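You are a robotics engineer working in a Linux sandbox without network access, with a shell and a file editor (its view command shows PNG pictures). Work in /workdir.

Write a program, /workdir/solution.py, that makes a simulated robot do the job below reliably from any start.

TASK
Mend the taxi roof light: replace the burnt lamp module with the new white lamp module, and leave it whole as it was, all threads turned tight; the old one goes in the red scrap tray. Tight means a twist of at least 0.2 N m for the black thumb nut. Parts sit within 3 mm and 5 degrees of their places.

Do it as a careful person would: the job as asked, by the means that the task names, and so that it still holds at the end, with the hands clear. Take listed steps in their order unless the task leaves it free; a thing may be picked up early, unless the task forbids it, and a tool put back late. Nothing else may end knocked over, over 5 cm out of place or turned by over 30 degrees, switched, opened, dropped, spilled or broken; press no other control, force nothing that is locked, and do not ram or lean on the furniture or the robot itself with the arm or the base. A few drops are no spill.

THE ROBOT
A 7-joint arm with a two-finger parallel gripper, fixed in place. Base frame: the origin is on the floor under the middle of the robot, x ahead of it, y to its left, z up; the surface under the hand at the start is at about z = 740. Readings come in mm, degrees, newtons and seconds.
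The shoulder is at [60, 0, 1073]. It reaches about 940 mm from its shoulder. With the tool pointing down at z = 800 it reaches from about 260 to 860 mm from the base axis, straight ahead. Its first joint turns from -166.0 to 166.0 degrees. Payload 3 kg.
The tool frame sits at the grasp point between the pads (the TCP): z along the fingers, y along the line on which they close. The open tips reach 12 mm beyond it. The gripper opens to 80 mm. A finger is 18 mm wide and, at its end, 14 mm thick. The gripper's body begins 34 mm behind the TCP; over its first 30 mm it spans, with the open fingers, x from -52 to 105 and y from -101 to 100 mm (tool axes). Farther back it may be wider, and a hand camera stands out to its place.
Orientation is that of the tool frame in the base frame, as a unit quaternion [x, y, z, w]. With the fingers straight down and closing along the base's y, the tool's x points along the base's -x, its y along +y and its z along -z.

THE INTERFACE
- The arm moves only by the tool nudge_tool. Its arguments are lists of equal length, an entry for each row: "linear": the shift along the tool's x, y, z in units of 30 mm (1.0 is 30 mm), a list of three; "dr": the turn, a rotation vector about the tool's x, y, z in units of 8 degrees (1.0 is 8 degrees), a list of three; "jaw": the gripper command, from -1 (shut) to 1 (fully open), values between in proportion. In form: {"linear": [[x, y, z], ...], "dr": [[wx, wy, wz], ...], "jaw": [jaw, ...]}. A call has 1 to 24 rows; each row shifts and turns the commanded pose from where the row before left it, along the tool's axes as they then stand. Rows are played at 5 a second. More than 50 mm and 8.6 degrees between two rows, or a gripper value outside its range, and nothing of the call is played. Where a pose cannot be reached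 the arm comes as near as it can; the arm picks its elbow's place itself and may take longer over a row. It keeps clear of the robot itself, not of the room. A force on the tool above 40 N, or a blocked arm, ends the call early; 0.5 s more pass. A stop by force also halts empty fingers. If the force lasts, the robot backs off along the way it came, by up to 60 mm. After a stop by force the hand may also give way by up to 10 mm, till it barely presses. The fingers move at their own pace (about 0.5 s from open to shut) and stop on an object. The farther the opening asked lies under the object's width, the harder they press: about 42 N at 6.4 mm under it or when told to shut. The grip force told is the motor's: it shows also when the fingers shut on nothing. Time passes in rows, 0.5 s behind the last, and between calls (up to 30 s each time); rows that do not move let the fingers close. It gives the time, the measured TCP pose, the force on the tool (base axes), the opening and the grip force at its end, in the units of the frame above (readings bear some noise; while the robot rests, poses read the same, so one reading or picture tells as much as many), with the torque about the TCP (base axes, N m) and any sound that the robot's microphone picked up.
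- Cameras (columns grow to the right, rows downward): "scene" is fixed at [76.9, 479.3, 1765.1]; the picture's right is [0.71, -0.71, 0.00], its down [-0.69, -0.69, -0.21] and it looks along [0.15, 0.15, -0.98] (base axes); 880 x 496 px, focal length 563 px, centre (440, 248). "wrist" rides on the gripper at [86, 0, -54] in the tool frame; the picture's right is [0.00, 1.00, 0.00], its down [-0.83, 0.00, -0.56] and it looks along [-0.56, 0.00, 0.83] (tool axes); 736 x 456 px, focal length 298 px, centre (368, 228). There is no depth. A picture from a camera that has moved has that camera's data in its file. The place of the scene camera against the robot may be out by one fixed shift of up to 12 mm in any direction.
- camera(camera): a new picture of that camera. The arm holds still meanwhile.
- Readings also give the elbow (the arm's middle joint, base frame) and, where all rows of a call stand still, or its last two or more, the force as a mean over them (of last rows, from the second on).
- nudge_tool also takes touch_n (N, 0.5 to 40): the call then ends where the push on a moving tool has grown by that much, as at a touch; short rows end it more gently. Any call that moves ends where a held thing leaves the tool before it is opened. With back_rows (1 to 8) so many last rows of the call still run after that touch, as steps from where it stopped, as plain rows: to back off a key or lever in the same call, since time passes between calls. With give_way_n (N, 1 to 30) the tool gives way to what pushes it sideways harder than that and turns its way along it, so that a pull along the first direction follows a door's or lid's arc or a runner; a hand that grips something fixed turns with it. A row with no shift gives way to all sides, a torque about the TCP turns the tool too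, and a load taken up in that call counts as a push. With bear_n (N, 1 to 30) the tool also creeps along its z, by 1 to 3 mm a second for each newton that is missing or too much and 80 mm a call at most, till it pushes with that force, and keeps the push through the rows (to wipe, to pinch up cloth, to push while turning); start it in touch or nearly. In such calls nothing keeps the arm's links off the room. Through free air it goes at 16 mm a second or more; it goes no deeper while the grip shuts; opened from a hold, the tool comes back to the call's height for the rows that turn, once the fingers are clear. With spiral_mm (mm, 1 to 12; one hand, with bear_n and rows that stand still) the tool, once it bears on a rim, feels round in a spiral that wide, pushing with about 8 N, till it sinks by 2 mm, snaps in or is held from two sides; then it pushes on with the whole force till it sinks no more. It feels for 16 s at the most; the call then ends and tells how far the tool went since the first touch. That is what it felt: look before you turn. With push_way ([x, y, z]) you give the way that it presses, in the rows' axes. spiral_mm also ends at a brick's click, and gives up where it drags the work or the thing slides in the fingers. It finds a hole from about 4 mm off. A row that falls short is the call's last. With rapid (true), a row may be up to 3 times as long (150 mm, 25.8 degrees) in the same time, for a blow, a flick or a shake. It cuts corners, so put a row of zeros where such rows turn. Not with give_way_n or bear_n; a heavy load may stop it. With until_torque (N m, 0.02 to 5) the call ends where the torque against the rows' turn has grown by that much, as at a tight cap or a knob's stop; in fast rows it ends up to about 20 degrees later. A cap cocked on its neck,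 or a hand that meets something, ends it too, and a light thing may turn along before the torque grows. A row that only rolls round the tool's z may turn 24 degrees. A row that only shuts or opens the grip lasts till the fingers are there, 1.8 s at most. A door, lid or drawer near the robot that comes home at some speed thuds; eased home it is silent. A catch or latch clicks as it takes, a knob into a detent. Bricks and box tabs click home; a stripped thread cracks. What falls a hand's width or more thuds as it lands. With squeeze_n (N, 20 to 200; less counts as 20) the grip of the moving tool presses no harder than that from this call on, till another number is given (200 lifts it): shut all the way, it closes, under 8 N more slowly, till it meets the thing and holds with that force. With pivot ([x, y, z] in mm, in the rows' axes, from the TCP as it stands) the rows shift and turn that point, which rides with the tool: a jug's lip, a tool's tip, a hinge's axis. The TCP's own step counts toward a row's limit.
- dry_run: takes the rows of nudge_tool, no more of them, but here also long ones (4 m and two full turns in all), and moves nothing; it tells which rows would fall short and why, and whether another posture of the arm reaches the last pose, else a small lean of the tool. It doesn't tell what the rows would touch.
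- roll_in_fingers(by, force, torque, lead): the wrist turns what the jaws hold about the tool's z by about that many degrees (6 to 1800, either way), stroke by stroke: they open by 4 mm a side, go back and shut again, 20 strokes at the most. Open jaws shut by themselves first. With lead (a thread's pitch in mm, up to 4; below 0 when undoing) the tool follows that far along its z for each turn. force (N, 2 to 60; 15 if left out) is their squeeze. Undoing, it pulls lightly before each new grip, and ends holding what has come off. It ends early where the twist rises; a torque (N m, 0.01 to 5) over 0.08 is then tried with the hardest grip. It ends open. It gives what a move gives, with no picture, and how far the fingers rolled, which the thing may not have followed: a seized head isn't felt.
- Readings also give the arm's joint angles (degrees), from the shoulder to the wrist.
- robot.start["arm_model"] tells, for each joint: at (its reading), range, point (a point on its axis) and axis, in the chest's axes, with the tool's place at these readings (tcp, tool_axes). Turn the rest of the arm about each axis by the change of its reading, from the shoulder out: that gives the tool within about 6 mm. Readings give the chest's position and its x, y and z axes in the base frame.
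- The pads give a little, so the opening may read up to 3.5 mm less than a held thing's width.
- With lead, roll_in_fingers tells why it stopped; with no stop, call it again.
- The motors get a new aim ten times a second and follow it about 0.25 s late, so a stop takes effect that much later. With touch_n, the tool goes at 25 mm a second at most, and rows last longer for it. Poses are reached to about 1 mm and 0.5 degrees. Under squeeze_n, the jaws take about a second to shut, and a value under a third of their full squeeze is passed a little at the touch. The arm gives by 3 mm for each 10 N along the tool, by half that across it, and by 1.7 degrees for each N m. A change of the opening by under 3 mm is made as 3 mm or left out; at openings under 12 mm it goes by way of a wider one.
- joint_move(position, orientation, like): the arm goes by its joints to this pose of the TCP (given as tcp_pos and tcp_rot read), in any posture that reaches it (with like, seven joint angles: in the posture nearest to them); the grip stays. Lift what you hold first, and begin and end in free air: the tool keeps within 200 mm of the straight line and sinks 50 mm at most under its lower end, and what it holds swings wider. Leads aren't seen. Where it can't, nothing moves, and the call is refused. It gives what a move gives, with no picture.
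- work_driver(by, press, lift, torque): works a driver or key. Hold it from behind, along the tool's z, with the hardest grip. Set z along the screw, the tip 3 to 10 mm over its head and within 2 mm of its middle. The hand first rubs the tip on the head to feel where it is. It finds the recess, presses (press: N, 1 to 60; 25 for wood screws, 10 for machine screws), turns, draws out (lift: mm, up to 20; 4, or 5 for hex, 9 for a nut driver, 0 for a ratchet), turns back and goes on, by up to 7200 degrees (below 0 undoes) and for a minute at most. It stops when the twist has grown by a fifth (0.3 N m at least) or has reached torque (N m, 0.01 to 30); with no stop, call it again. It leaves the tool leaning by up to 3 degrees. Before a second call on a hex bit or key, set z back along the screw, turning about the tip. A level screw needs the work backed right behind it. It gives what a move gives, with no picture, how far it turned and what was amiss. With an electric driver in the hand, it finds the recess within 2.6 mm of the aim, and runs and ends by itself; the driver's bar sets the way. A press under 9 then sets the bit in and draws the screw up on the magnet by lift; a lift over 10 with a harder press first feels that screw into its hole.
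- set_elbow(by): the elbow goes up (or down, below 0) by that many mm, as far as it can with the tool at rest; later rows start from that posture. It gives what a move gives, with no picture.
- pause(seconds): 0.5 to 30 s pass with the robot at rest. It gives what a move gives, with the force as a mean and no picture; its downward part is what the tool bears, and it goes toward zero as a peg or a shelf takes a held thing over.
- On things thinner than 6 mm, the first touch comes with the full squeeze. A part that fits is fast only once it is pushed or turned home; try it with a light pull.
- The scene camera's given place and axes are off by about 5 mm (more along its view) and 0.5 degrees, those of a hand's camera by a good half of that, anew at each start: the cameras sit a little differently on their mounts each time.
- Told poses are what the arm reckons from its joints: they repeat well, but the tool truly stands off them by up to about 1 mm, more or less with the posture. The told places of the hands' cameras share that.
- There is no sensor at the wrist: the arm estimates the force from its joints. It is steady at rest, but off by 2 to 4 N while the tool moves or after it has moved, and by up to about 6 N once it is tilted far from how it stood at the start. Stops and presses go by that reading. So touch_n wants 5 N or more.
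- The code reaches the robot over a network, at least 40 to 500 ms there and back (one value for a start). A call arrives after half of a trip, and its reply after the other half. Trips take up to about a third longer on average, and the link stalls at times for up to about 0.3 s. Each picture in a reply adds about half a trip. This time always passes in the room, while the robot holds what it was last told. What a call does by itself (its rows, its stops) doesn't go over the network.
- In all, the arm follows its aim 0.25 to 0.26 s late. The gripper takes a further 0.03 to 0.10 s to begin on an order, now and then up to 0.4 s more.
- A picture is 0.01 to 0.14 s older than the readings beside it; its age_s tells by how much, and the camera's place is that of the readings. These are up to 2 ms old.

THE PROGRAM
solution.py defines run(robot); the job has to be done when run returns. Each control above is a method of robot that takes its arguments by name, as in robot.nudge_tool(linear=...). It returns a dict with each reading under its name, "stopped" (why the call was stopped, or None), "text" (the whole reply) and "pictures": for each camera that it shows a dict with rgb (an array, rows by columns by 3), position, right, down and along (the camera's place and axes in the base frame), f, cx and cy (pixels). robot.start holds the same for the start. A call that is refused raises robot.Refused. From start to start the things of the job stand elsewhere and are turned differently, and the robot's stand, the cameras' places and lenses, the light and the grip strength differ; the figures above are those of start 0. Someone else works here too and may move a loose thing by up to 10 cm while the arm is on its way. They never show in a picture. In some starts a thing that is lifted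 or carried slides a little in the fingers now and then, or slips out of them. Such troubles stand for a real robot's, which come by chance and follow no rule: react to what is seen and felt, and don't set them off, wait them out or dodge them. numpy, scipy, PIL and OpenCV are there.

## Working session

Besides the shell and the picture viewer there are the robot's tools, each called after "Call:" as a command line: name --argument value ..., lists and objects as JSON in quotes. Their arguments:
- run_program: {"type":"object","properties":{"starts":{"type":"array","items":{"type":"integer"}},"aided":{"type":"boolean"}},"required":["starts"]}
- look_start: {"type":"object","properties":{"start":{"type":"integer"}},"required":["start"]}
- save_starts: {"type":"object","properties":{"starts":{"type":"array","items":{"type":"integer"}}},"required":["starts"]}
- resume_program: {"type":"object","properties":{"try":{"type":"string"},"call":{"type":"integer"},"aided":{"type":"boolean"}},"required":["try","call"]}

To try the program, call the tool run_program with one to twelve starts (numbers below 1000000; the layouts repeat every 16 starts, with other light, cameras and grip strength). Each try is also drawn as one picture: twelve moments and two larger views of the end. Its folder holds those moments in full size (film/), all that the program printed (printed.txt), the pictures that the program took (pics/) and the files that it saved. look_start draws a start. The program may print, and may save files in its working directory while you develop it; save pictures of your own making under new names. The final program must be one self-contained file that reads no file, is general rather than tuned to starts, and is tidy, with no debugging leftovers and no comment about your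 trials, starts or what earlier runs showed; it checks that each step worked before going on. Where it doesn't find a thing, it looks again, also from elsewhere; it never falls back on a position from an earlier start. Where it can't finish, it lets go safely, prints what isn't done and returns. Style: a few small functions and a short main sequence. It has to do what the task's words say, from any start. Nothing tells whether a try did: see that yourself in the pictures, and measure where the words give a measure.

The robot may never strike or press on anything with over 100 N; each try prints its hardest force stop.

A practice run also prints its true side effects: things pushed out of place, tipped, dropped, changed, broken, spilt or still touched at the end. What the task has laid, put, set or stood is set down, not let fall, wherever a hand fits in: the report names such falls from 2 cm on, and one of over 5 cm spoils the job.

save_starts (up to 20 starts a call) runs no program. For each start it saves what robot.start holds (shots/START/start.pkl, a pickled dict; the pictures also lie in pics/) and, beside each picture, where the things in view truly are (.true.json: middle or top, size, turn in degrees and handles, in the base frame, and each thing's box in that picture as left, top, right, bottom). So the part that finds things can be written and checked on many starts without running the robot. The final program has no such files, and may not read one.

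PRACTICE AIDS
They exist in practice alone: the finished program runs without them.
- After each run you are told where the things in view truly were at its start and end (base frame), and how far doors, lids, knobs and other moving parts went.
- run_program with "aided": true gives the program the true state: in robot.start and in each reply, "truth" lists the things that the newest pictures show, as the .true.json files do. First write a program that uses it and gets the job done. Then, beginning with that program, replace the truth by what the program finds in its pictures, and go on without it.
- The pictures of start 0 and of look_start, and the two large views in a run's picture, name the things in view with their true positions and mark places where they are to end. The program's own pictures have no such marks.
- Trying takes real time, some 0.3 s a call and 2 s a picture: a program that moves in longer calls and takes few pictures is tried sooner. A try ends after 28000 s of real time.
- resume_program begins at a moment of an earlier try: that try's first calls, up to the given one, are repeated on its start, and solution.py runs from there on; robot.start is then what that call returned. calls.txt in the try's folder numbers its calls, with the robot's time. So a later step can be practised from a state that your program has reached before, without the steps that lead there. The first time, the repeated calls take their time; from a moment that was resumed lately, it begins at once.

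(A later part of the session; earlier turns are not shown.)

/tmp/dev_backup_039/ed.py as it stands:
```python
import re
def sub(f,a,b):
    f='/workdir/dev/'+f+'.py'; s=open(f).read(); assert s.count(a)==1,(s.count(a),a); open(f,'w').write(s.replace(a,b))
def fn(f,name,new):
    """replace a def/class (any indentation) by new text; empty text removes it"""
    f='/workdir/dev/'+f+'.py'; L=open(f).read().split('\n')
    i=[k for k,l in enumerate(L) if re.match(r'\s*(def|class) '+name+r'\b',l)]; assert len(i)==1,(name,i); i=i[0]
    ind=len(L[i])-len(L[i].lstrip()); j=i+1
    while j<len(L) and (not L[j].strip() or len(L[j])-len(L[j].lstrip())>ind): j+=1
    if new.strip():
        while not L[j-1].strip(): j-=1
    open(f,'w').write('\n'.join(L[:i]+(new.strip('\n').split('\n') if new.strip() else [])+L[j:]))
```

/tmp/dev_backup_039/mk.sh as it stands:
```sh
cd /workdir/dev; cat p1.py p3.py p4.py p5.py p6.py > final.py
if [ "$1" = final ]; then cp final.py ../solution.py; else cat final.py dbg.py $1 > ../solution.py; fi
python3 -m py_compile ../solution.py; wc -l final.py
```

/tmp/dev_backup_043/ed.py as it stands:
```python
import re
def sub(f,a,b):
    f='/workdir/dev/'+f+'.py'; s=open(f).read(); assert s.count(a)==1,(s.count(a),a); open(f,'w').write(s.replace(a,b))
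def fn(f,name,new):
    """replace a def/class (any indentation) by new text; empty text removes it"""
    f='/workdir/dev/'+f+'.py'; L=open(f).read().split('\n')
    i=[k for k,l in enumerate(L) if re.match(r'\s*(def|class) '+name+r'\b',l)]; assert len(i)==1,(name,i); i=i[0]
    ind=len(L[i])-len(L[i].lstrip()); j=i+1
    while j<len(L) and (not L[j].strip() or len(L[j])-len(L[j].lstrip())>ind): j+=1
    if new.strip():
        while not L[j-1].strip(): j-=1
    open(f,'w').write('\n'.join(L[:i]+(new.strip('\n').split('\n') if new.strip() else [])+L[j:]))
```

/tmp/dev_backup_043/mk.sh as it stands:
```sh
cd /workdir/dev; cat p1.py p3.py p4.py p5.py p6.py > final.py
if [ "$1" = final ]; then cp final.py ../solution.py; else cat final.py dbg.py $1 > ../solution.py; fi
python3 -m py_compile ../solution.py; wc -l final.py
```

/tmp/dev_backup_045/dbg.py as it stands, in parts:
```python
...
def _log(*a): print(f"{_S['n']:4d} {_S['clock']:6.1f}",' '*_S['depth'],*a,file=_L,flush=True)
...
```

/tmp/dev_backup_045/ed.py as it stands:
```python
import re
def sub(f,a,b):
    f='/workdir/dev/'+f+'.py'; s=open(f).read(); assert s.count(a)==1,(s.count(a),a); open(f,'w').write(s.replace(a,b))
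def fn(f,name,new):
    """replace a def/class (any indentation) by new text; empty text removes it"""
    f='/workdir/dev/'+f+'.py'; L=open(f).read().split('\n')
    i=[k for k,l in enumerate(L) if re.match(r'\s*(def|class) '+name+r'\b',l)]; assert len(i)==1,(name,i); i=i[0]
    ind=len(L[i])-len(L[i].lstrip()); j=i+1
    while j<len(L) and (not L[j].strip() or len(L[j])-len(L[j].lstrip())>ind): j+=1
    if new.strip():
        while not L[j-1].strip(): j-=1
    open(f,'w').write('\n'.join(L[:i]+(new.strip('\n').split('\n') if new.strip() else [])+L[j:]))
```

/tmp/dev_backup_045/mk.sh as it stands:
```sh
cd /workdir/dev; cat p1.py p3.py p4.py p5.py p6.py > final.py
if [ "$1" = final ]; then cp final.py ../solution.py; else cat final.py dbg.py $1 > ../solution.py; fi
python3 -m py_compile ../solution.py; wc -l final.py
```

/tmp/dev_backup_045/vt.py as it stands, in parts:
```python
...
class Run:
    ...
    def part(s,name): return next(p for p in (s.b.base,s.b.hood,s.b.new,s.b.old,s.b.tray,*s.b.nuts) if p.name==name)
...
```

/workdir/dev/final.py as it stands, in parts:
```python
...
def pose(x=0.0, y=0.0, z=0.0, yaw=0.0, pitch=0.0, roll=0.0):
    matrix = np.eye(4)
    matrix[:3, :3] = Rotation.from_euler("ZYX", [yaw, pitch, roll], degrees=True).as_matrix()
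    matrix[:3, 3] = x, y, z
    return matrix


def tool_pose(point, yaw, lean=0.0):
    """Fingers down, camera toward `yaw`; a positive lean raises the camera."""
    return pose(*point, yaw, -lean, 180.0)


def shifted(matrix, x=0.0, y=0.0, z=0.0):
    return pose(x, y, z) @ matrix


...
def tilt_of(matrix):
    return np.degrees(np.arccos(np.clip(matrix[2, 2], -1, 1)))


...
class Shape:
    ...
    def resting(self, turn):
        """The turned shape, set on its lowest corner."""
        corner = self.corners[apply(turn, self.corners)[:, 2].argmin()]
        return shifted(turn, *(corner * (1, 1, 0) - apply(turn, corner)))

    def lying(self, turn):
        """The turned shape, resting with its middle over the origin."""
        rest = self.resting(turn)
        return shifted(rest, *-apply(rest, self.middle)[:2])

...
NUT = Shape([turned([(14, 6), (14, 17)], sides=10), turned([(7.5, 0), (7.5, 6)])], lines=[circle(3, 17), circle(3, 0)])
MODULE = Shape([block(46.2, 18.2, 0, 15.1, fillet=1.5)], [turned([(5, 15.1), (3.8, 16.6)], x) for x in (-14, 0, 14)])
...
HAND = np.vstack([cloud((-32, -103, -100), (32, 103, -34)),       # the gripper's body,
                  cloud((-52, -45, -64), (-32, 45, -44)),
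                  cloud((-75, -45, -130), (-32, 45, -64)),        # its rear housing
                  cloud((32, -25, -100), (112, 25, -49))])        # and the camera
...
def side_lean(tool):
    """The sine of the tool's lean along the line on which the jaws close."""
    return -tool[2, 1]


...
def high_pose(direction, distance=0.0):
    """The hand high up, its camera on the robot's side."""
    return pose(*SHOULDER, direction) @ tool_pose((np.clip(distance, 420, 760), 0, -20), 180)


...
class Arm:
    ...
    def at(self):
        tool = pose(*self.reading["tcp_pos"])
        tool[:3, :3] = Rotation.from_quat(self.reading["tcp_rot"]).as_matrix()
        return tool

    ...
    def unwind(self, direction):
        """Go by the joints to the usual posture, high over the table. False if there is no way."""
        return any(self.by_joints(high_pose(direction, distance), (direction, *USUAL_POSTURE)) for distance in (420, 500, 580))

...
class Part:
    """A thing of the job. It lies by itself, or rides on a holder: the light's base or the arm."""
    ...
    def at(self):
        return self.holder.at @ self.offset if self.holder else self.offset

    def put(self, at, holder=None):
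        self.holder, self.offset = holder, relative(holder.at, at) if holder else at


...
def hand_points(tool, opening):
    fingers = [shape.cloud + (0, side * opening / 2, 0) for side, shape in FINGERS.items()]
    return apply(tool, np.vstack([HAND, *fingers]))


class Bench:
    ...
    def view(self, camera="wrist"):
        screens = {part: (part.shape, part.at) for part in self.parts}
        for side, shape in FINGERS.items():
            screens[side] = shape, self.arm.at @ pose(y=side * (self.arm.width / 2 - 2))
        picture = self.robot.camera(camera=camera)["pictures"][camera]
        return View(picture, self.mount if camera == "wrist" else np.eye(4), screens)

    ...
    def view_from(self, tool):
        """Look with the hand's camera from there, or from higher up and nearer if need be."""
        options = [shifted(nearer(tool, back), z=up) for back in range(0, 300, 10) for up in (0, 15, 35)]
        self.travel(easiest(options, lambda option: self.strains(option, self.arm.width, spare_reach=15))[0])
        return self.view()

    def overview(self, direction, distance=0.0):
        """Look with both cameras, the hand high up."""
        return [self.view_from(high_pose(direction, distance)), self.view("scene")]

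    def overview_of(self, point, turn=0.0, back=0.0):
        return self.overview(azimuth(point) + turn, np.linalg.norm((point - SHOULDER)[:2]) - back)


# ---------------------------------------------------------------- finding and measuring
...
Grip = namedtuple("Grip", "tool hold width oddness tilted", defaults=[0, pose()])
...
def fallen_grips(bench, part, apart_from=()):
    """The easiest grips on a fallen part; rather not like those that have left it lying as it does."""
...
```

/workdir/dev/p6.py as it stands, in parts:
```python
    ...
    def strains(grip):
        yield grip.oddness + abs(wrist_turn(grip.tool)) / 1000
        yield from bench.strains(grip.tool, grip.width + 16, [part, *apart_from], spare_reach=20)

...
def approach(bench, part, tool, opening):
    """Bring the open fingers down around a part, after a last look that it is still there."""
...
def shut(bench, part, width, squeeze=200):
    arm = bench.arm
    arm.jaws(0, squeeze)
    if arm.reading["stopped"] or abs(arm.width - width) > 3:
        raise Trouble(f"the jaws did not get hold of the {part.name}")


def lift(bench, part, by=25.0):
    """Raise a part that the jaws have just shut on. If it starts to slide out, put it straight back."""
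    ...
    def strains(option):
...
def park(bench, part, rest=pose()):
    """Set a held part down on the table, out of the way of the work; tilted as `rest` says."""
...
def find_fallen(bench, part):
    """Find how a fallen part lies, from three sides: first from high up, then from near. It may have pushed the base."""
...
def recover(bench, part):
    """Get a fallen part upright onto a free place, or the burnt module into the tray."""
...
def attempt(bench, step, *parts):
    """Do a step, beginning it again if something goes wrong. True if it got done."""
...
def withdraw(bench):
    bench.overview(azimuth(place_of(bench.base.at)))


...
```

View /workdir/dev/m.png

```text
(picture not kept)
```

```bash
cd /workdir/dev; python3 - <<'E'
from ed import *
fn('p6','small_grips','''
def small_grips(part):
    """Grips on a nut or module however it lies: by its sides or ends, leaning any way, or by its top and bottom."""
    turns, offs, height = (range(0, 360, 18), [0], 11.5) if part.shape is NUT else (range(0, 360, 90), [0, -1, 1], 8)
    backs, most_lean = (7, 10), 44
    if part.shape is NUT and tilt_of(part.at) > 135:          # on its wide top, it takes the longest turn to tip over
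        backs, most_lean = (10, 12), 50
    for turn, off, back in itertools.product(turns, offs, backs):
        width, spare = (45.5, 7) if part.shape is MODULE and turn % 180 else (part.width, 17)
        pinch, oddness = pose(yaw=turn) @ pose(off * spare), back + 10 * abs(off)
        for lean in range(-180, 180, 4):
            hold, last = (pinch @ tool_pose((0, 0, height), 0, angle) @ pose(z=-back)
                          for angle in (lean, np.clip(lean, -26, most_lean)))
            yield Grip(part.at @ hold, hold, width, oddness, last @ np.linalg.inv(hold))
        for flip in (0, 180):
            hold = pinch @ pose(z=8.3, roll=90) @ tool_pose((0, 0, back), flip)
            yield Grip(part.at @ hold, hold, 16, oddness, tool_pose((0, 0, 0), 0) @ np.linalg.inv(hold))
''')
E
sh mk.sh; cat > s5.py <<'E'
from final import *
np.set_printoptions(precision=1,suppress=True)
b=Bench.__new__(Bench); b.arm=object(); b.table=None
Bench.parts=[]
for shape,w,rolls in ((NUT,26.5,(0,46,90,176,180)),(MODULE,17.5,(0,90,180))):
  p=Part('x',shape,'dark',width=w); b.hood=b.old=None
  for r in rolls:
    p.put(shifted(shape.lying(pose(yaw=20,roll=r)),350,490,740))
    g=fallen_grips(b,p)[0]; rest=shifted(shape.resting(g.tilted),z=1.5); t=rest@g.hold
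    H=hand_points(t,30)[:,2]; G=hand_points(g.tool,30)[:,2]-740
    print(w,r,'pick lean',round(np.degrees(np.arcsin(g.tool[2,0]))),'odd',g.oddness,'w',g.width,'->tilt',round(tilt_of(g.tilted)),'set lean',round(np.degrees(np.arcsin(t[2,0]))),'low',G[:len(HAND)].min().round(1),G.min().round(1),H[:len(HAND)].min().round(1),H.min().round(1))
E
python3 s5.py
```

```text
1567 final.py
26.5 0 pick lean 0 odd 7 w 26.5 ->tilt 0 set lean 0 low 52.5 6.5 54.0 8.0
26.5 46 pick lean -2 odd 7 w 26.5 ->tilt 0 set lean 44 low 53.3 8.0 12.0 1.1
26.5 90 pick lean -30 odd 7 w 26.5 ->tilt 16 set lean 44 low 5.8 3.0 13.6 2.7
26.5 176 pick lean -24 odd 12 w 26.5 ->tilt 102 set lean 50 low 16.6 1.5 7.1 6.5
26.5 180 pick lean -20 odd 12 w 26.5 ->tilt 110 set lean 50 low 24.5 1.4 7.9 7.3
17.5 0 pick lean 0 odd 7 w 17.5 ->tilt 0 set lean 0 low 49.0 3.0 50.5 4.5
17.5 90 pick lean -26 odd 10 w 45.5 ->tilt 20 set lean 44 low 13.0 2.0 12.7 1.8
17.5 180 pick lean -16 odd 10 w 17.5 ->tilt 120 set lean 44 low 32.9 1.9 25.6 14.7
```

```bash
cd /workdir/dev; python3 - <<'E'
from ed import *
sub('p6','backs, most_lean = (10, 12), 50','backs, most_lean = (10, 13), 50')
fn('p5','overview','''
    def overview(self, direction, distance=0.0):
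        """Look with both cameras, the hand high up, where a twisted arm can also be set right."""
        views = [self.view_from(high_pose(direction, distance)), self.view("scene")]
        if self.arm.twist > 60:
            self.arm.unwind(direction)
        return views
''')
E
cat > x8.py <<'E'

# practice harness: turn parts over on purpose, then recover them
_rng=np.random.default_rng(int(_tm.time()*1e6)%2**31)
def _upset(bench,part,want):
    for _ in range(5):
        find_fallen(bench,part)
        if tilt_of(part.at)>want: return
        h=11.5 if part.shape is NUT else 8; best=[]
        for turn in (range(0,360,36) if part.shape is NUT else (90,270)):
            for lean in range(-180,180,4):
                hold=pose(yaw=turn)@tool_pose((0,0,h),0,lean)@pose(z=-9); tool=part.at@hold; w=26.5 if part.shape is NUT else 45.5
                if tilt_of(tool)<133 or abs(side_lean(tool))>.33: continue
                s=sum(max(x,0) for x in bench.strains(tool,w+12,[part]))
                for e in (-26,44):
                    t=tool_pose((0,0,h),0,e)@np.linalg.inv(hold); best.append((s/4-tilt_of(t),len(best),Grip(tool,hold,w,0,t)))
        g=min(best)[2]
        approach(bench,part,g.tool,g.width+12); shut(bench,part,g.width,20); shut(bench,part,g.width); lift(bench,part)
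        park(bench,part,shifted(part.shape.resting(g.tilted),z=1.5))
_tf=take_fallen
def take_fallen(bench,part):
    _S.setdefault('tilts',[]).append(round(tilt_of(part.at))); r=_tf(bench,part); _log('J',bench.arm.reading['joint angles'],'rest tilt',round(tilt_of(r))); return r
def _trial(bench,part,want):
    if not _S.get('up'):
        _S['up']=1; part.tried=[]; bench.astray.append(part); _upset(bench,part,want); recover(bench,part)
def _run(robot):
    bench=Bench(robot); n0,n1=bench.nuts; nut=bench.nuts[_rng.integers(2)]
    for step in [(survey,),(bring_light_near,),(remove_nut,nut)]: assert attempt(bench,*step)
    for part,want in ((nut,150),(nut,150),(bench.new,150),(nut,150)):
        _S['up']=0; _S['tilts']=[]; ok=attempt(bench,_trial,part,want); print(part.name,ok,_S['tilts'])
        if not ok: return
E
sh mk.sh x8.py; python3 s5.py | sed -n 4,5p
```

```text
1570 final.py
26.5 176 pick lean -28 odd 13 w 26.5 ->tilt 98 set lean 50 low 8.6 1.7 7.5 6.9
26.5 180 pick lean -24 odd 13 w 26.5 ->tilt 106 set lean 50 low 16.6 1.5 8.5 7.9
```

Call:
run_program --starts '[13,1,6,8,11,15]' --aided true

```text
start 13: the program ran to its end; ended at 1534 s after 723 calls; force stops 0; side effects: none; picture: runs/046_start13/film.png
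truly, at the start (base frame, mm): roof light base middle [294.0, 689.0, 756.0], turned -4.0 degrees; yellow taxi hood middle [294.0, 689.0, 789.0], turned -4.0 degrees; white lamp module middle [181.0, 840.0, 747.0], turned -81.0 degrees; black thumb nut middle [156.0, 699.0, 767.0], turned -4.0 degrees; black thumb nut middle [432.0, 679.0, 767.0], turned -4.0 degrees; red scrap tray top [533.0, 576.0, 744.0], turned 162.0 degrees; red scrap tray middle [533.0, 576.0, 757.0], turned 162.0 degrees
truly, at the end (base frame, mm): roof light base middle [294.0, 674.0, 756.0], turned -4.0 degrees; yellow taxi hood middle [294.0, 674.0, 789.0], turned -4.0 degrees; white lamp module middle [30.0, 750.0, 747.0], turned -81.0 degrees; black thumb nut middle [156.0, 684.0, 767.0], turned -4.0 degrees; black thumb nut middle [484.0, 355.0, 748.0], turned 112.0 degrees; red scrap tray top [533.0, 576.0, 744.0], turned 162.0 degrees; red arrow face middle [684.0, 323.0, 758.0], turned 45.0 degrees; red scrap tray middle [533.0, 576.0, 757.0], turned 162.0 degrees
thumb nut True [180]
thumb nut True [180, 90]
_trial: the arm was stopped on its way
new module True [0]
thumb nut True [179]

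start 1: the program ran to its end; ended at 1922 s after 856 calls; force stops 0; side effects: none; picture: runs/046_start1/film.png
truly, at the start (base frame, mm): roof light base middle [290.0, 710.0, 756.0], turned -19.0 degrees; yellow taxi hood middle [290.0, 710.0, 789.0], turned -19.0 degrees; white lamp module middle [70.0, 694.0, 747.0], turned 172.0 degrees; black thumb nut middle [160.0, 756.0, 767.0], turned -19.0 degrees; black thumb nut middle [420.0, 664.0, 767.0], turned -19.0 degrees; red scrap tray top [567.0, 582.0, 744.0], turned -72.0 degrees; red scrap tray middle [567.0, 582.0, 757.0], turned -72.0 degrees
truly, at the end (base frame, mm): roof light base middle [290.0, 710.0, 756.0], turned -19.0 degrees; yellow taxi hood middle [290.0, 710.0, 789.0], turned -19.0 degrees; white lamp module middle [154.0, 629.0, 747.0], turned 82.0 degrees; black thumb nut middle [299.0, 466.0, 748.0], turned -35.0 degrees; black thumb nut middle [420.0, 664.0, 767.0], turned -19.0 degrees; red scrap tray top [567.0, 582.0, 744.0], turned -72.0 degrees; red scrap tray middle [567.0, 582.0, 757.0], turned -72.0 degrees; red arrow face middle [684.0, 323.0, 758.0], turned 45.0 degrees
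_trial: the thumb nut slipped out of the fingers
thumb nut True [90]
_trial: the fallen thumb nut is nowhere to be seen
_trial: the fallen thumb nut is nowhere to be seen
thumb nut True [180, 180, 0]
_trial: the new module is no longer where it was
new module True [90]
_trial: the fallen thumb nut is nowhere to be seen
_trial: the fallen thumb nut is nowhere to be seen
thumb nut True [179, 0]

start 6: the program ran to its end; ended at 2437 s after 1111 calls; force stops 0; side effects: none; picture: runs/046_start6/film.png
truly, at the start (base frame, mm): roof light base middle [234.0, 590.0, 756.0], turned 5.0 degrees; yellow taxi hood middle [234.0, 590.0, 789.0], turned 5.0 degrees; white lamp module middle [147.0, 758.0, 747.0], turned -75.0 degrees; black thumb nut middle [97.0, 579.0, 767.0], turned 5.0 degrees; black thumb nut middle [372.0, 601.0, 767.0], turned 5.0 degrees; red scrap tray top [527.0, 387.0, 744.0], turned -15.0 degrees
truly, at the end (base frame, mm): roof light base middle [220.0, 589.0, 756.0], turned 4.0 degrees; yellow taxi hood middle [220.0, 589.0, 789.0], turned 4.0 degrees; white lamp module middle [303.0, 419.0, 747.0], turned -114.0 degrees; black thumb nut middle [-45.0, 600.0, 748.0], turned -158.0 degrees; black thumb nut middle [358.0, 600.0, 767.0], turned 4.0 degrees; red scrap tray top [527.0, 387.0, 744.0], turned -15.0 degrees
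thumb nut True [180]
_trial: the arm was stopped on its way
thumb nut True [0]
_trial: the new module could not be stood up
_trial: the new module could not be stood up
new module True [180, 180, 179, 179, 179, 179, 179, 179, 179, 179, 179, 179, 90]
_trial: the arm was stopped on its way
thumb nut True [0]

start 8: the program ran to its end; ended at 1989 s after 967 calls; force stops 0; side effects: none; picture: runs/046_start8/film.png
truly, at the start (base frame, mm): roof light base middle [343.0, 631.0, 756.0], turned -83.0 degrees; yellow taxi hood middle [343.0, 631.0, 789.0], turned -83.0 degrees; white lamp module middle [101.0, 646.0, 747.0], turned -127.0 degrees; black thumb nut middle [327.0, 768.0, 767.0], turned -83.0 degrees; black thumb nut middle [358.0, 494.0, 767.0], turned -83.0 degrees; red scrap tray top [566.0, 496.0, 744.0], turned -36.0 degrees
truly, at the end (base frame, mm): roof light base middle [332.0, 586.0, 756.0], turned -83.0 degrees; yellow taxi hood middle [332.0, 586.0, 789.0], turned -83.0 degrees; white lamp module middle [138.0, 642.0, 747.0], turned 53.0 degrees; black thumb nut middle [195.0, 524.0, 748.0], turned -152.0 degrees; black thumb nut middle [348.0, 449.0, 767.0], turned -83.0 degrees; red scrap tray top [566.0, 496.0, 744.0], turned -36.0 degrees; red scrap tray middle [566.0, 496.0, 757.0], turned -36.0 degrees
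thumb nut True [180]
thumb nut True [180]
new module True [180, 180, 90]
thumb nut True [1]

start 11: the program ran to its end; ended at 1800 s after 874 calls; force stops 0; side effects: none; picture: runs/046_start11/film.png
truly, at the start (base frame, mm): roof light base middle [104.0, 574.0, 756.0], turned -50.0 degrees; yellow taxi hood middle [104.0, 574.0, 789.0], turned -50.0 degrees; white lamp module middle [242.0, 559.0, 747.0], turned -18.0 degrees; black thumb nut middle [15.0, 679.0, 767.0], turned -50.0 degrees; black thumb nut middle [193.0, 469.0, 767.0], turned -50.0 degrees; red scrap tray top [405.0, 461.0, 744.0], turned 19.0 degrees
truly, at the end (base frame, mm): roof light base middle [104.0, 584.0, 756.0], turned -48.0 degrees; yellow taxi hood middle [104.0, 584.0, 789.0], turned -48.0 degrees; white lamp module middle [299.0, 600.0, 747.0], turned 41.0 degrees; black thumb nut middle [13.0, 687.0, 767.0], turned -48.0 degrees; black thumb nut middle [401.0, 304.0, 748.0], turned 12.0 degrees; red scrap tray top [405.0, 461.0, 744.0], turned 19.0 degrees; red scrap tray middle [405.0, 461.0, 757.0], turned 19.0 degrees; red arrow face middle [648.0, 217.0, 758.0], turned 45.0 degrees
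_trial: the arm was stopped on its way
thumb nut True [1]
thumb nut True [180]
new module True [179, 91]
thumb nut True [180]

start 15: the program ran to its end; ended at 1555 s after 664 calls; force stops 0; side effects: none; picture: runs/046_start15/film.png
truly, at the start (base frame, mm): roof light base middle [682.0, 231.0, 756.0], turned -94.0 degrees; yellow taxi hood middle [682.0, 231.0, 789.0], turned -94.0 degrees; white lamp module middle [768.0, 206.0, 747.0], turned 73.0 degrees; black thumb nut middle [690.0, 369.0, 767.0], turned -94.0 degrees; black thumb nut middle [673.0, 94.0, 767.0], turned -94.0 degrees; red scrap tray top [685.0, -89.0, 744.0], turned -91.0 degrees
truly, at the end (base frame, mm): roof light base middle [682.0, 232.0, 756.0], turned -94.0 degrees; yellow taxi hood middle [682.0, 232.0, 789.0], turned -94.0 degrees; white lamp module middle [766.0, 32.0, 747.0], turned 10.0 degrees; black thumb nut middle [531.0, 408.0, 748.0], turned -36.0 degrees; black thumb nut middle [673.0, 94.0, 767.0], turned -94.0 degrees; red scrap tray top [685.0, -89.0, 744.0], turned -91.0 degrees
thumb nut True [180, 90]
_trial: the thumb nut met something on its way down
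thumb nut True [90]
_trial: the new module is no longer where it was
new module True [1]
thumb nut True [180]
```

```bash
cd /workdir; for s in 13 6 11; do grep -B5 -A1 "arm was stopped" runs/046_start$s/log.txt | cut -c1-290; done; echo; grep -B7 -A1 "nowhere" runs/046_start1/log.txt | cut -c1-200 | head -40; grep FALLEN runs/046_start1/log.txt | cut -c1-120 | sed -n 6,14p
```

```text
 487 1035.4   find_fallen thumb nut
 503 1073.6     fit light's base 1.00 d [-0.45  0.06  0.    0.23  0.    0.  ] v [499, 501, 503] truth-est [ 0.5 -0.2  9. ] -0.1 tilt 0
 503 1073.6    FALLEN thumb nut [449. 346. 748.] tilt 0 truth (array([-0., -0., -0.]), 0)
 503 1073.6  find_fallen new module
 506 1084.3     * nudge_tool {'out of reach, approached as far as the arm can': 'row 7 (row 7: joint 1 at its end (1 is at the shoulder); short by 9.0 mm and 3.0 degrees)'} [369.4, 473.3, 937.4] F [-0.4, -1.4, 0.2] w 79.8
 507 1087.8   !! find_fallen Trouble('the arm was stopped on its way') w 79.8
 507 1087.8   FALLEN new module [180. 840. 748.] tilt 0 truth None
1031 2263.7   find_fallen new module
1048 2304.9     fit light's base 0.95 d [-0.42  0.63  0.   -0.15  0.    0.  ] v [1044, 1046, 1048] truth-est [0.7 0.  9. ] -0.3 tilt 0
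1048 2304.9    FALLEN new module [302. 419. 747.] tilt 1 truth (array([1., 0., 0.]), 0)
1048 2304.9  find_fallen thumb nut
1051 2315.3     * nudge_tool {'out of reach, approached as far as the arm can': 'row 6 (row 6: joint 1 at its end (1 is at the shoulder); short by 19.0 mm and 8.0 degrees)'} [229.1, 459.0, 933.9] F [-2.1, -0.4, 0.1] w 80.0
1052 2318.9   !! find_fallen Trouble('the arm was stopped on its way') w 80.0
1052 2318.9   FALLEN thumb nut [-45. 600. 748.] tilt 0 truth (array([ 0.,  1., -0.]), 0)
 295  622.4   = lift  [288.3, 326.5, 784.0] F [-2.3, 0.8, -3.5] w 27.0 40.3 cpu0
 295  622.4  park thumb nut [ -3.97  -0.    12.96  -0.   -72.    -0.  ]
 295  622.4   free_spot thumb nut  [ -3.97  -0.    12.96  -0.   -72.    -0.  ]
 295  622.4    = free_spot [300.   330.   740.   142.38   0.     0.  ] [288.3, 326.5, 784.0] F [-2.3, 0.8, -3.5] w 27.0 40.3 cpu0
 296  625.2     * nudge_tool {'out of reach, approached as far as the arm can': 'row 10 (row 10: joint 5, 6 at its end (1 is at the shoulder); short by 3.0 mm and 3.0 degrees)'} [301.4, 320.6, 782.0] F [-1.7, 1.8, 0.4] w 27.0
 299  625.2   !! park Trouble('the arm was stopped on its way') w 27.0
 299  625.2  let_go

 395  891.2   park thumb nut [ -0.87  -2.68  20.47 -24.34 -16.88 110.94]
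 395  891.2    free_spot thumb nut  [ -0.87  -2.68  20.47 -24.34 -16.88 110.94]
 395  891.2     = free_spot [315.   510.   740.   -65.81   0.     0.  ] [314.0, 513.2, 782.7] F [1.7, 0.6, -1.1] w 26.7 41.4 cpu0
 396  897.0    lower thumb nut [312.2  509.7  760.47 -90.15 -16.88 110.94]
 401  902.4     = lower -1.36 [311.7, 510.1, 763.3] F [1.2, 0.3, 3.3] w 26.7 41.5 cpu0
 401  902.4    release thumb nut [312.2  509.7  760.47 -90.15 -16.88 110.94] 
 403  905.3   find_fallen thumb nut
 419  940.9    !! find_fallen Trouble('the fallen thumb nut is nowhere to be seen') w 79.9
 419  940.9    FALLEN thumb nut [279. 679. 765.] tilt 72 truth (array([141., -15.,   2.]), 0)
 419  940.9  let_go
 421  949.5  recover thumb nut
 421  949.5   find_fallen thumb nut
 438  988.8    !! find_fallen Trouble('the fallen thumb nut is nowhere to be seen') w 79.9
 438  988.8    FALLEN thumb nut [298. 673. 765.] tilt 44 truth (array([122.,  -9.,   2.]), 0)
--
 748 1677.1   park thumb nut [   2.28    1.65   20.47  -79.21   49.48 -121.77]
 748 1677.1    free_spot thumb nut  [   2.28    1.65   20.47  -79.21   49.48 -121.77]
 748 1677.1     = free_spot [285.   495.   740.     6.99   0.     0.  ] [287.5, 497.3, 781.7] F [1.1, 0.9, -1.6] w 26.1 42.0 cpu0
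 751 1687.7    lower thumb nut [ 287.06  496.92  760.47  -72.22   49.48 -121.77]
 756 1693.3     = lower -1.26 [287.8, 497.5, 763.6] F [1.4, 1.1, 2.0] w 26.1 41.9 cpu0
 756 1693.3    release thumb nut [ 287.06  496.92  760.47  -72.22   49.48 -121.77] 
 758 1696.2   find_fallen thumb nut
 775 1738.5    !! find_fallen Trouble('the fallen thumb nut is nowhere to be seen') w 79.9
 775 1738.5    FALLEN thumb nut [278. 685. 763.] tilt 9 truth (array([142., -21.,   4.]), 0)
 775 1738.5  let_go
 777 1746.8  recover thumb nut
 777 1746.8   find_fallen thumb nut
 794 1786.4    !! find_fallen Trouble('the fallen thumb nut is nowhere to be seen') w 79.9
 794 1786.4    FALLEN thumb nut [402. 636. 758.] tilt 69 truth (array([18., 28.,  9.]), 0)
 278  642.1   FALLEN thumb nut [256. 532. 753.] tilt 90 truth (array([-0.,  0., -0.]), 90)
 317  724.0   FALLEN thumb nut [277. 518. 748.] tilt 180 truth (array([-0., -0., -0.]), 180)
 334  771.5    FALLEN thumb nut [278. 518. 748.] tilt 180 truth (array([-1., -0., -0.]), 180)
 378  859.9    FALLEN thumb nut [313. 517. 748.] tilt 180 truth (array([ 0., -0., -0.]), 180)
 419  940.9    FALLEN thumb nut [279. 679. 765.] tilt 72 truth (array([141., -15.,   2.]), 0)
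 438  988.8    FALLEN thumb nut [298. 673. 765.] tilt 44 truth (array([122.,  -9.,   2.]), 0)
 457 1037.7    FALLEN thumb nut [327. 511. 748.] tilt 0 truth (array([-1., -0., -0.]), 0)
 500 1119.3    FALLEN thumb nut [300. 480. 748.] tilt 1 truth (array([ 0.,  0., -0.]), 0)
 517 1165.2   FALLEN new module [ 70. 694. 748.] tilt 1 truth (array([ 0.,  0., -1.]), 0)
```

```bash
cd /workdir; for s in 6 8 11; do echo $s; grep -E "FALLEN new|shut new module.* 20$|rest tilt" runs/046_start$s/log.txt | cut -c1-130 | sed -n '/FALLEN new.*tilt 1[78]/,$p' | head -48; done
```

```text
6
 449 1030.7   FALLEN new module [125. 436. 747.] tilt 180 truth (array([0., 1., 0.]), 180)
 466 1086.4    FALLEN new module [125. 435. 747.] tilt 180 truth (array([-0.,  2.,  0.]), 180)
 481 1126.2    shut new module 45.50 20
 484 1130.4   J [90.4, 20.3, -7.9, 143.3, 53.5, 22.9, -132.3] rest tilt 120
 509 1183.5    FALLEN new module [151. 414. 747.] tilt 180 truth (array([ 1.,  1., -0.]), 180)
 523 1209.1    shut new module 17.50 20
 526 1213.7   J [85.9, 21.0, -10.1, 157.6, -11.3, -14.2, 13.7] rest tilt 120
 553 1274.7    FALLEN new module [162. 460. 747.] tilt 179 truth (array([0., 1., 0.]), 180)
 568 1312.0    shut new module 17.50 20
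 571 1316.8   J [79.3, 23.0, -5.1, 147.6, -20.2, -2.8, 20.7] rest tilt 124
 599 1379.5    FALLEN new module [177. 489. 748.] tilt 179 truth (array([ 0.,  1., -1.]), 180)
 613 1405.5    shut new module 17.50 20
 616 1409.8   J [65.1, 27.5, 1.4, 136.4, -70.2, -0.8, 63.3] rest tilt 120
 644 1473.1    FALLEN new module [193. 506. 747.] tilt 179 truth (array([-0., -0., -0.]), 180)
 658 1499.6    shut new module 17.50 20
 661 1503.8   J [63.5, 27.5, 2.4, 136.7, -64.5, 0.2, 56.6] rest tilt 120
 689 1567.4    FALLEN new module [205. 496. 748.] tilt 179 truth (array([ 0.,  0., -1.]), 180)
 703 1593.8    shut new module 17.50 20
 706 1599.0   J [63.8, 28.0, 1.2, 136.7, -55.3, -1.2, 46.4] rest tilt 120
 736 1664.3    FALLEN new module [222. 504. 748.] tilt 179 truth (array([-0.,  0., -1.]), 180)
 750 1690.0    shut new module 17.50 20
 753 1694.2   J [54.6, 28.3, 8.0, 135.6, -64.2, 1.8, 52.3] rest tilt 120
 781 1757.5    FALLEN new module [238. 506. 748.] tilt 179 truth (array([-0.,  0., -1.]), 180)
 795 1783.1    shut new module 17.50 20
 798 1787.7   J [59.5, 28.4, 2.2, 136.1, -55.6, -1.2, 45.4] rest tilt 120
 826 1851.5    FALLEN new module [254. 505. 747.] tilt 179 truth None
 840 1877.9    shut new module 17.50 20
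 843 1882.7   J [49.6, 28.7, 12.6, 134.9, -46.2, 7.2, 33.9] rest tilt 124
 871 1945.3    FALLEN new module [269. 504. 748.] tilt 179 truth (array([ 0.,  1., -1.]), 180)
 884 1970.6    shut new module 17.50 20
 887 1974.8   J [54.7, 29.2, 4.6, 135.5, -48.9, -1.0, 36.7] rest tilt 120
 915 2037.6    FALLEN new module [285. 504. 747.] tilt 179 truth (array([ 0.,  1., -0.]), 180)
 929 2063.9    shut new module 17.50 20
 932 2068.7   J [46.8, 29.5, 12.7, 133.5, -42.5, 7.1, 28.9] rest tilt 124
 960 2131.4    FALLEN new module [297. 491. 747.] tilt 179 truth (array([ 0.,  0., -0.]), 180)
 973 2158.1    shut new module 45.50 20
 976 2162.9   J [11.3, 44.2, 44.1, 123.2, -6.2, 31.2, -102.1] rest tilt 108
1005 2220.1    FALLEN new module [301. 420. 749.] tilt 90 truth (array([-0.,  0.,  0.]), 90)
1019 2246.6    shut new module 45.50 20
1022 2251.4   J [36.7, 26.6, 17.5, 133.2, 34.0, 32.0, -133.6] rest tilt 20
1048 2304.9    FALLEN new module [302. 419. 747.] tilt 1 truth (array([1., 0., 0.]), 0)
1086 2387.6   J [86.8, 37.4, 12.8, 112.5, -16.0, 31.5, 53.2] rest tilt 0
8
 559 1156.6   FALLEN new module [112. 652. 748.] tilt 179 truth (array([-1.,  0., -1.]), 180)
 576 1205.6    FALLEN new module [112. 652. 748.] tilt 180 truth (array([-1.,  0., -1.]), 180)
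 590 1235.5    shut new module 17.50 20
 593 1239.8   J [91.1, 40.0, -6.0, 111.5, -17.1, 16.3, 49.1] rest tilt 120
 620 1294.5    FALLEN new module [130. 679. 748.] tilt 180 truth (array([ 0.,  0., -1.]), 180)
 635 1319.7    shut new module 45.50 20
 638 1324.0   J [60.3, 47.3, 23.1, 101.8, 4.2, 26.0, -72.0] rest tilt 116
 663 1372.0    FALLEN new module [134. 645. 749.] tilt 90 truth (array([-0.,  0., -0.]), 90)
 677 1404.2    shut new module 45.50 20
 680 1408.6   J [66.6, 41.0, 15.2, 109.4, 43.9, 24.5, -105.7] rest tilt 16
 705 1457.4    FALLEN new module [138. 642. 748.] tilt 1 truth (array([-0.,  0., -1.]), 0)
 941 1938.1   J [83.8, 31.0, -9.8, 124.0, 10.3, 26.4, 74.3] rest tilt 0
11
 615 1266.5   FALLEN new module [290. 623. 748.] tilt 179 truth (array([-1., -0., -1.]), 180)
 632 1315.2    FALLEN new module [290. 623. 748.] tilt 179 truth (array([-1., -0., -1.]), 180)
 647 1340.7    shut new module 45.50 20
 650 1344.3   J [70.5, 40.9, -0.1, 113.4, 6.7, 6.3, -7.3] rest tilt 116
 676 1397.6    FALLEN new module [301. 602. 750.] tilt 91 truth (array([-1.,  0., -1.]), 90)
 690 1427.5    shut new module 45.50 20
 693 1431.2   J [57.4, 41.1, 10.3, 106.2, -1.1, 30.1, -65.9] rest tilt 40
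 718 1479.6    FALLEN new module [300. 600. 748.] tilt 0 truth (array([-1., -0., -1.]), 0)
 849 1751.1   J [78.6, 31.9, -42.3, 133.6, 65.4, 49.7, -155.6] rest tilt 106
```

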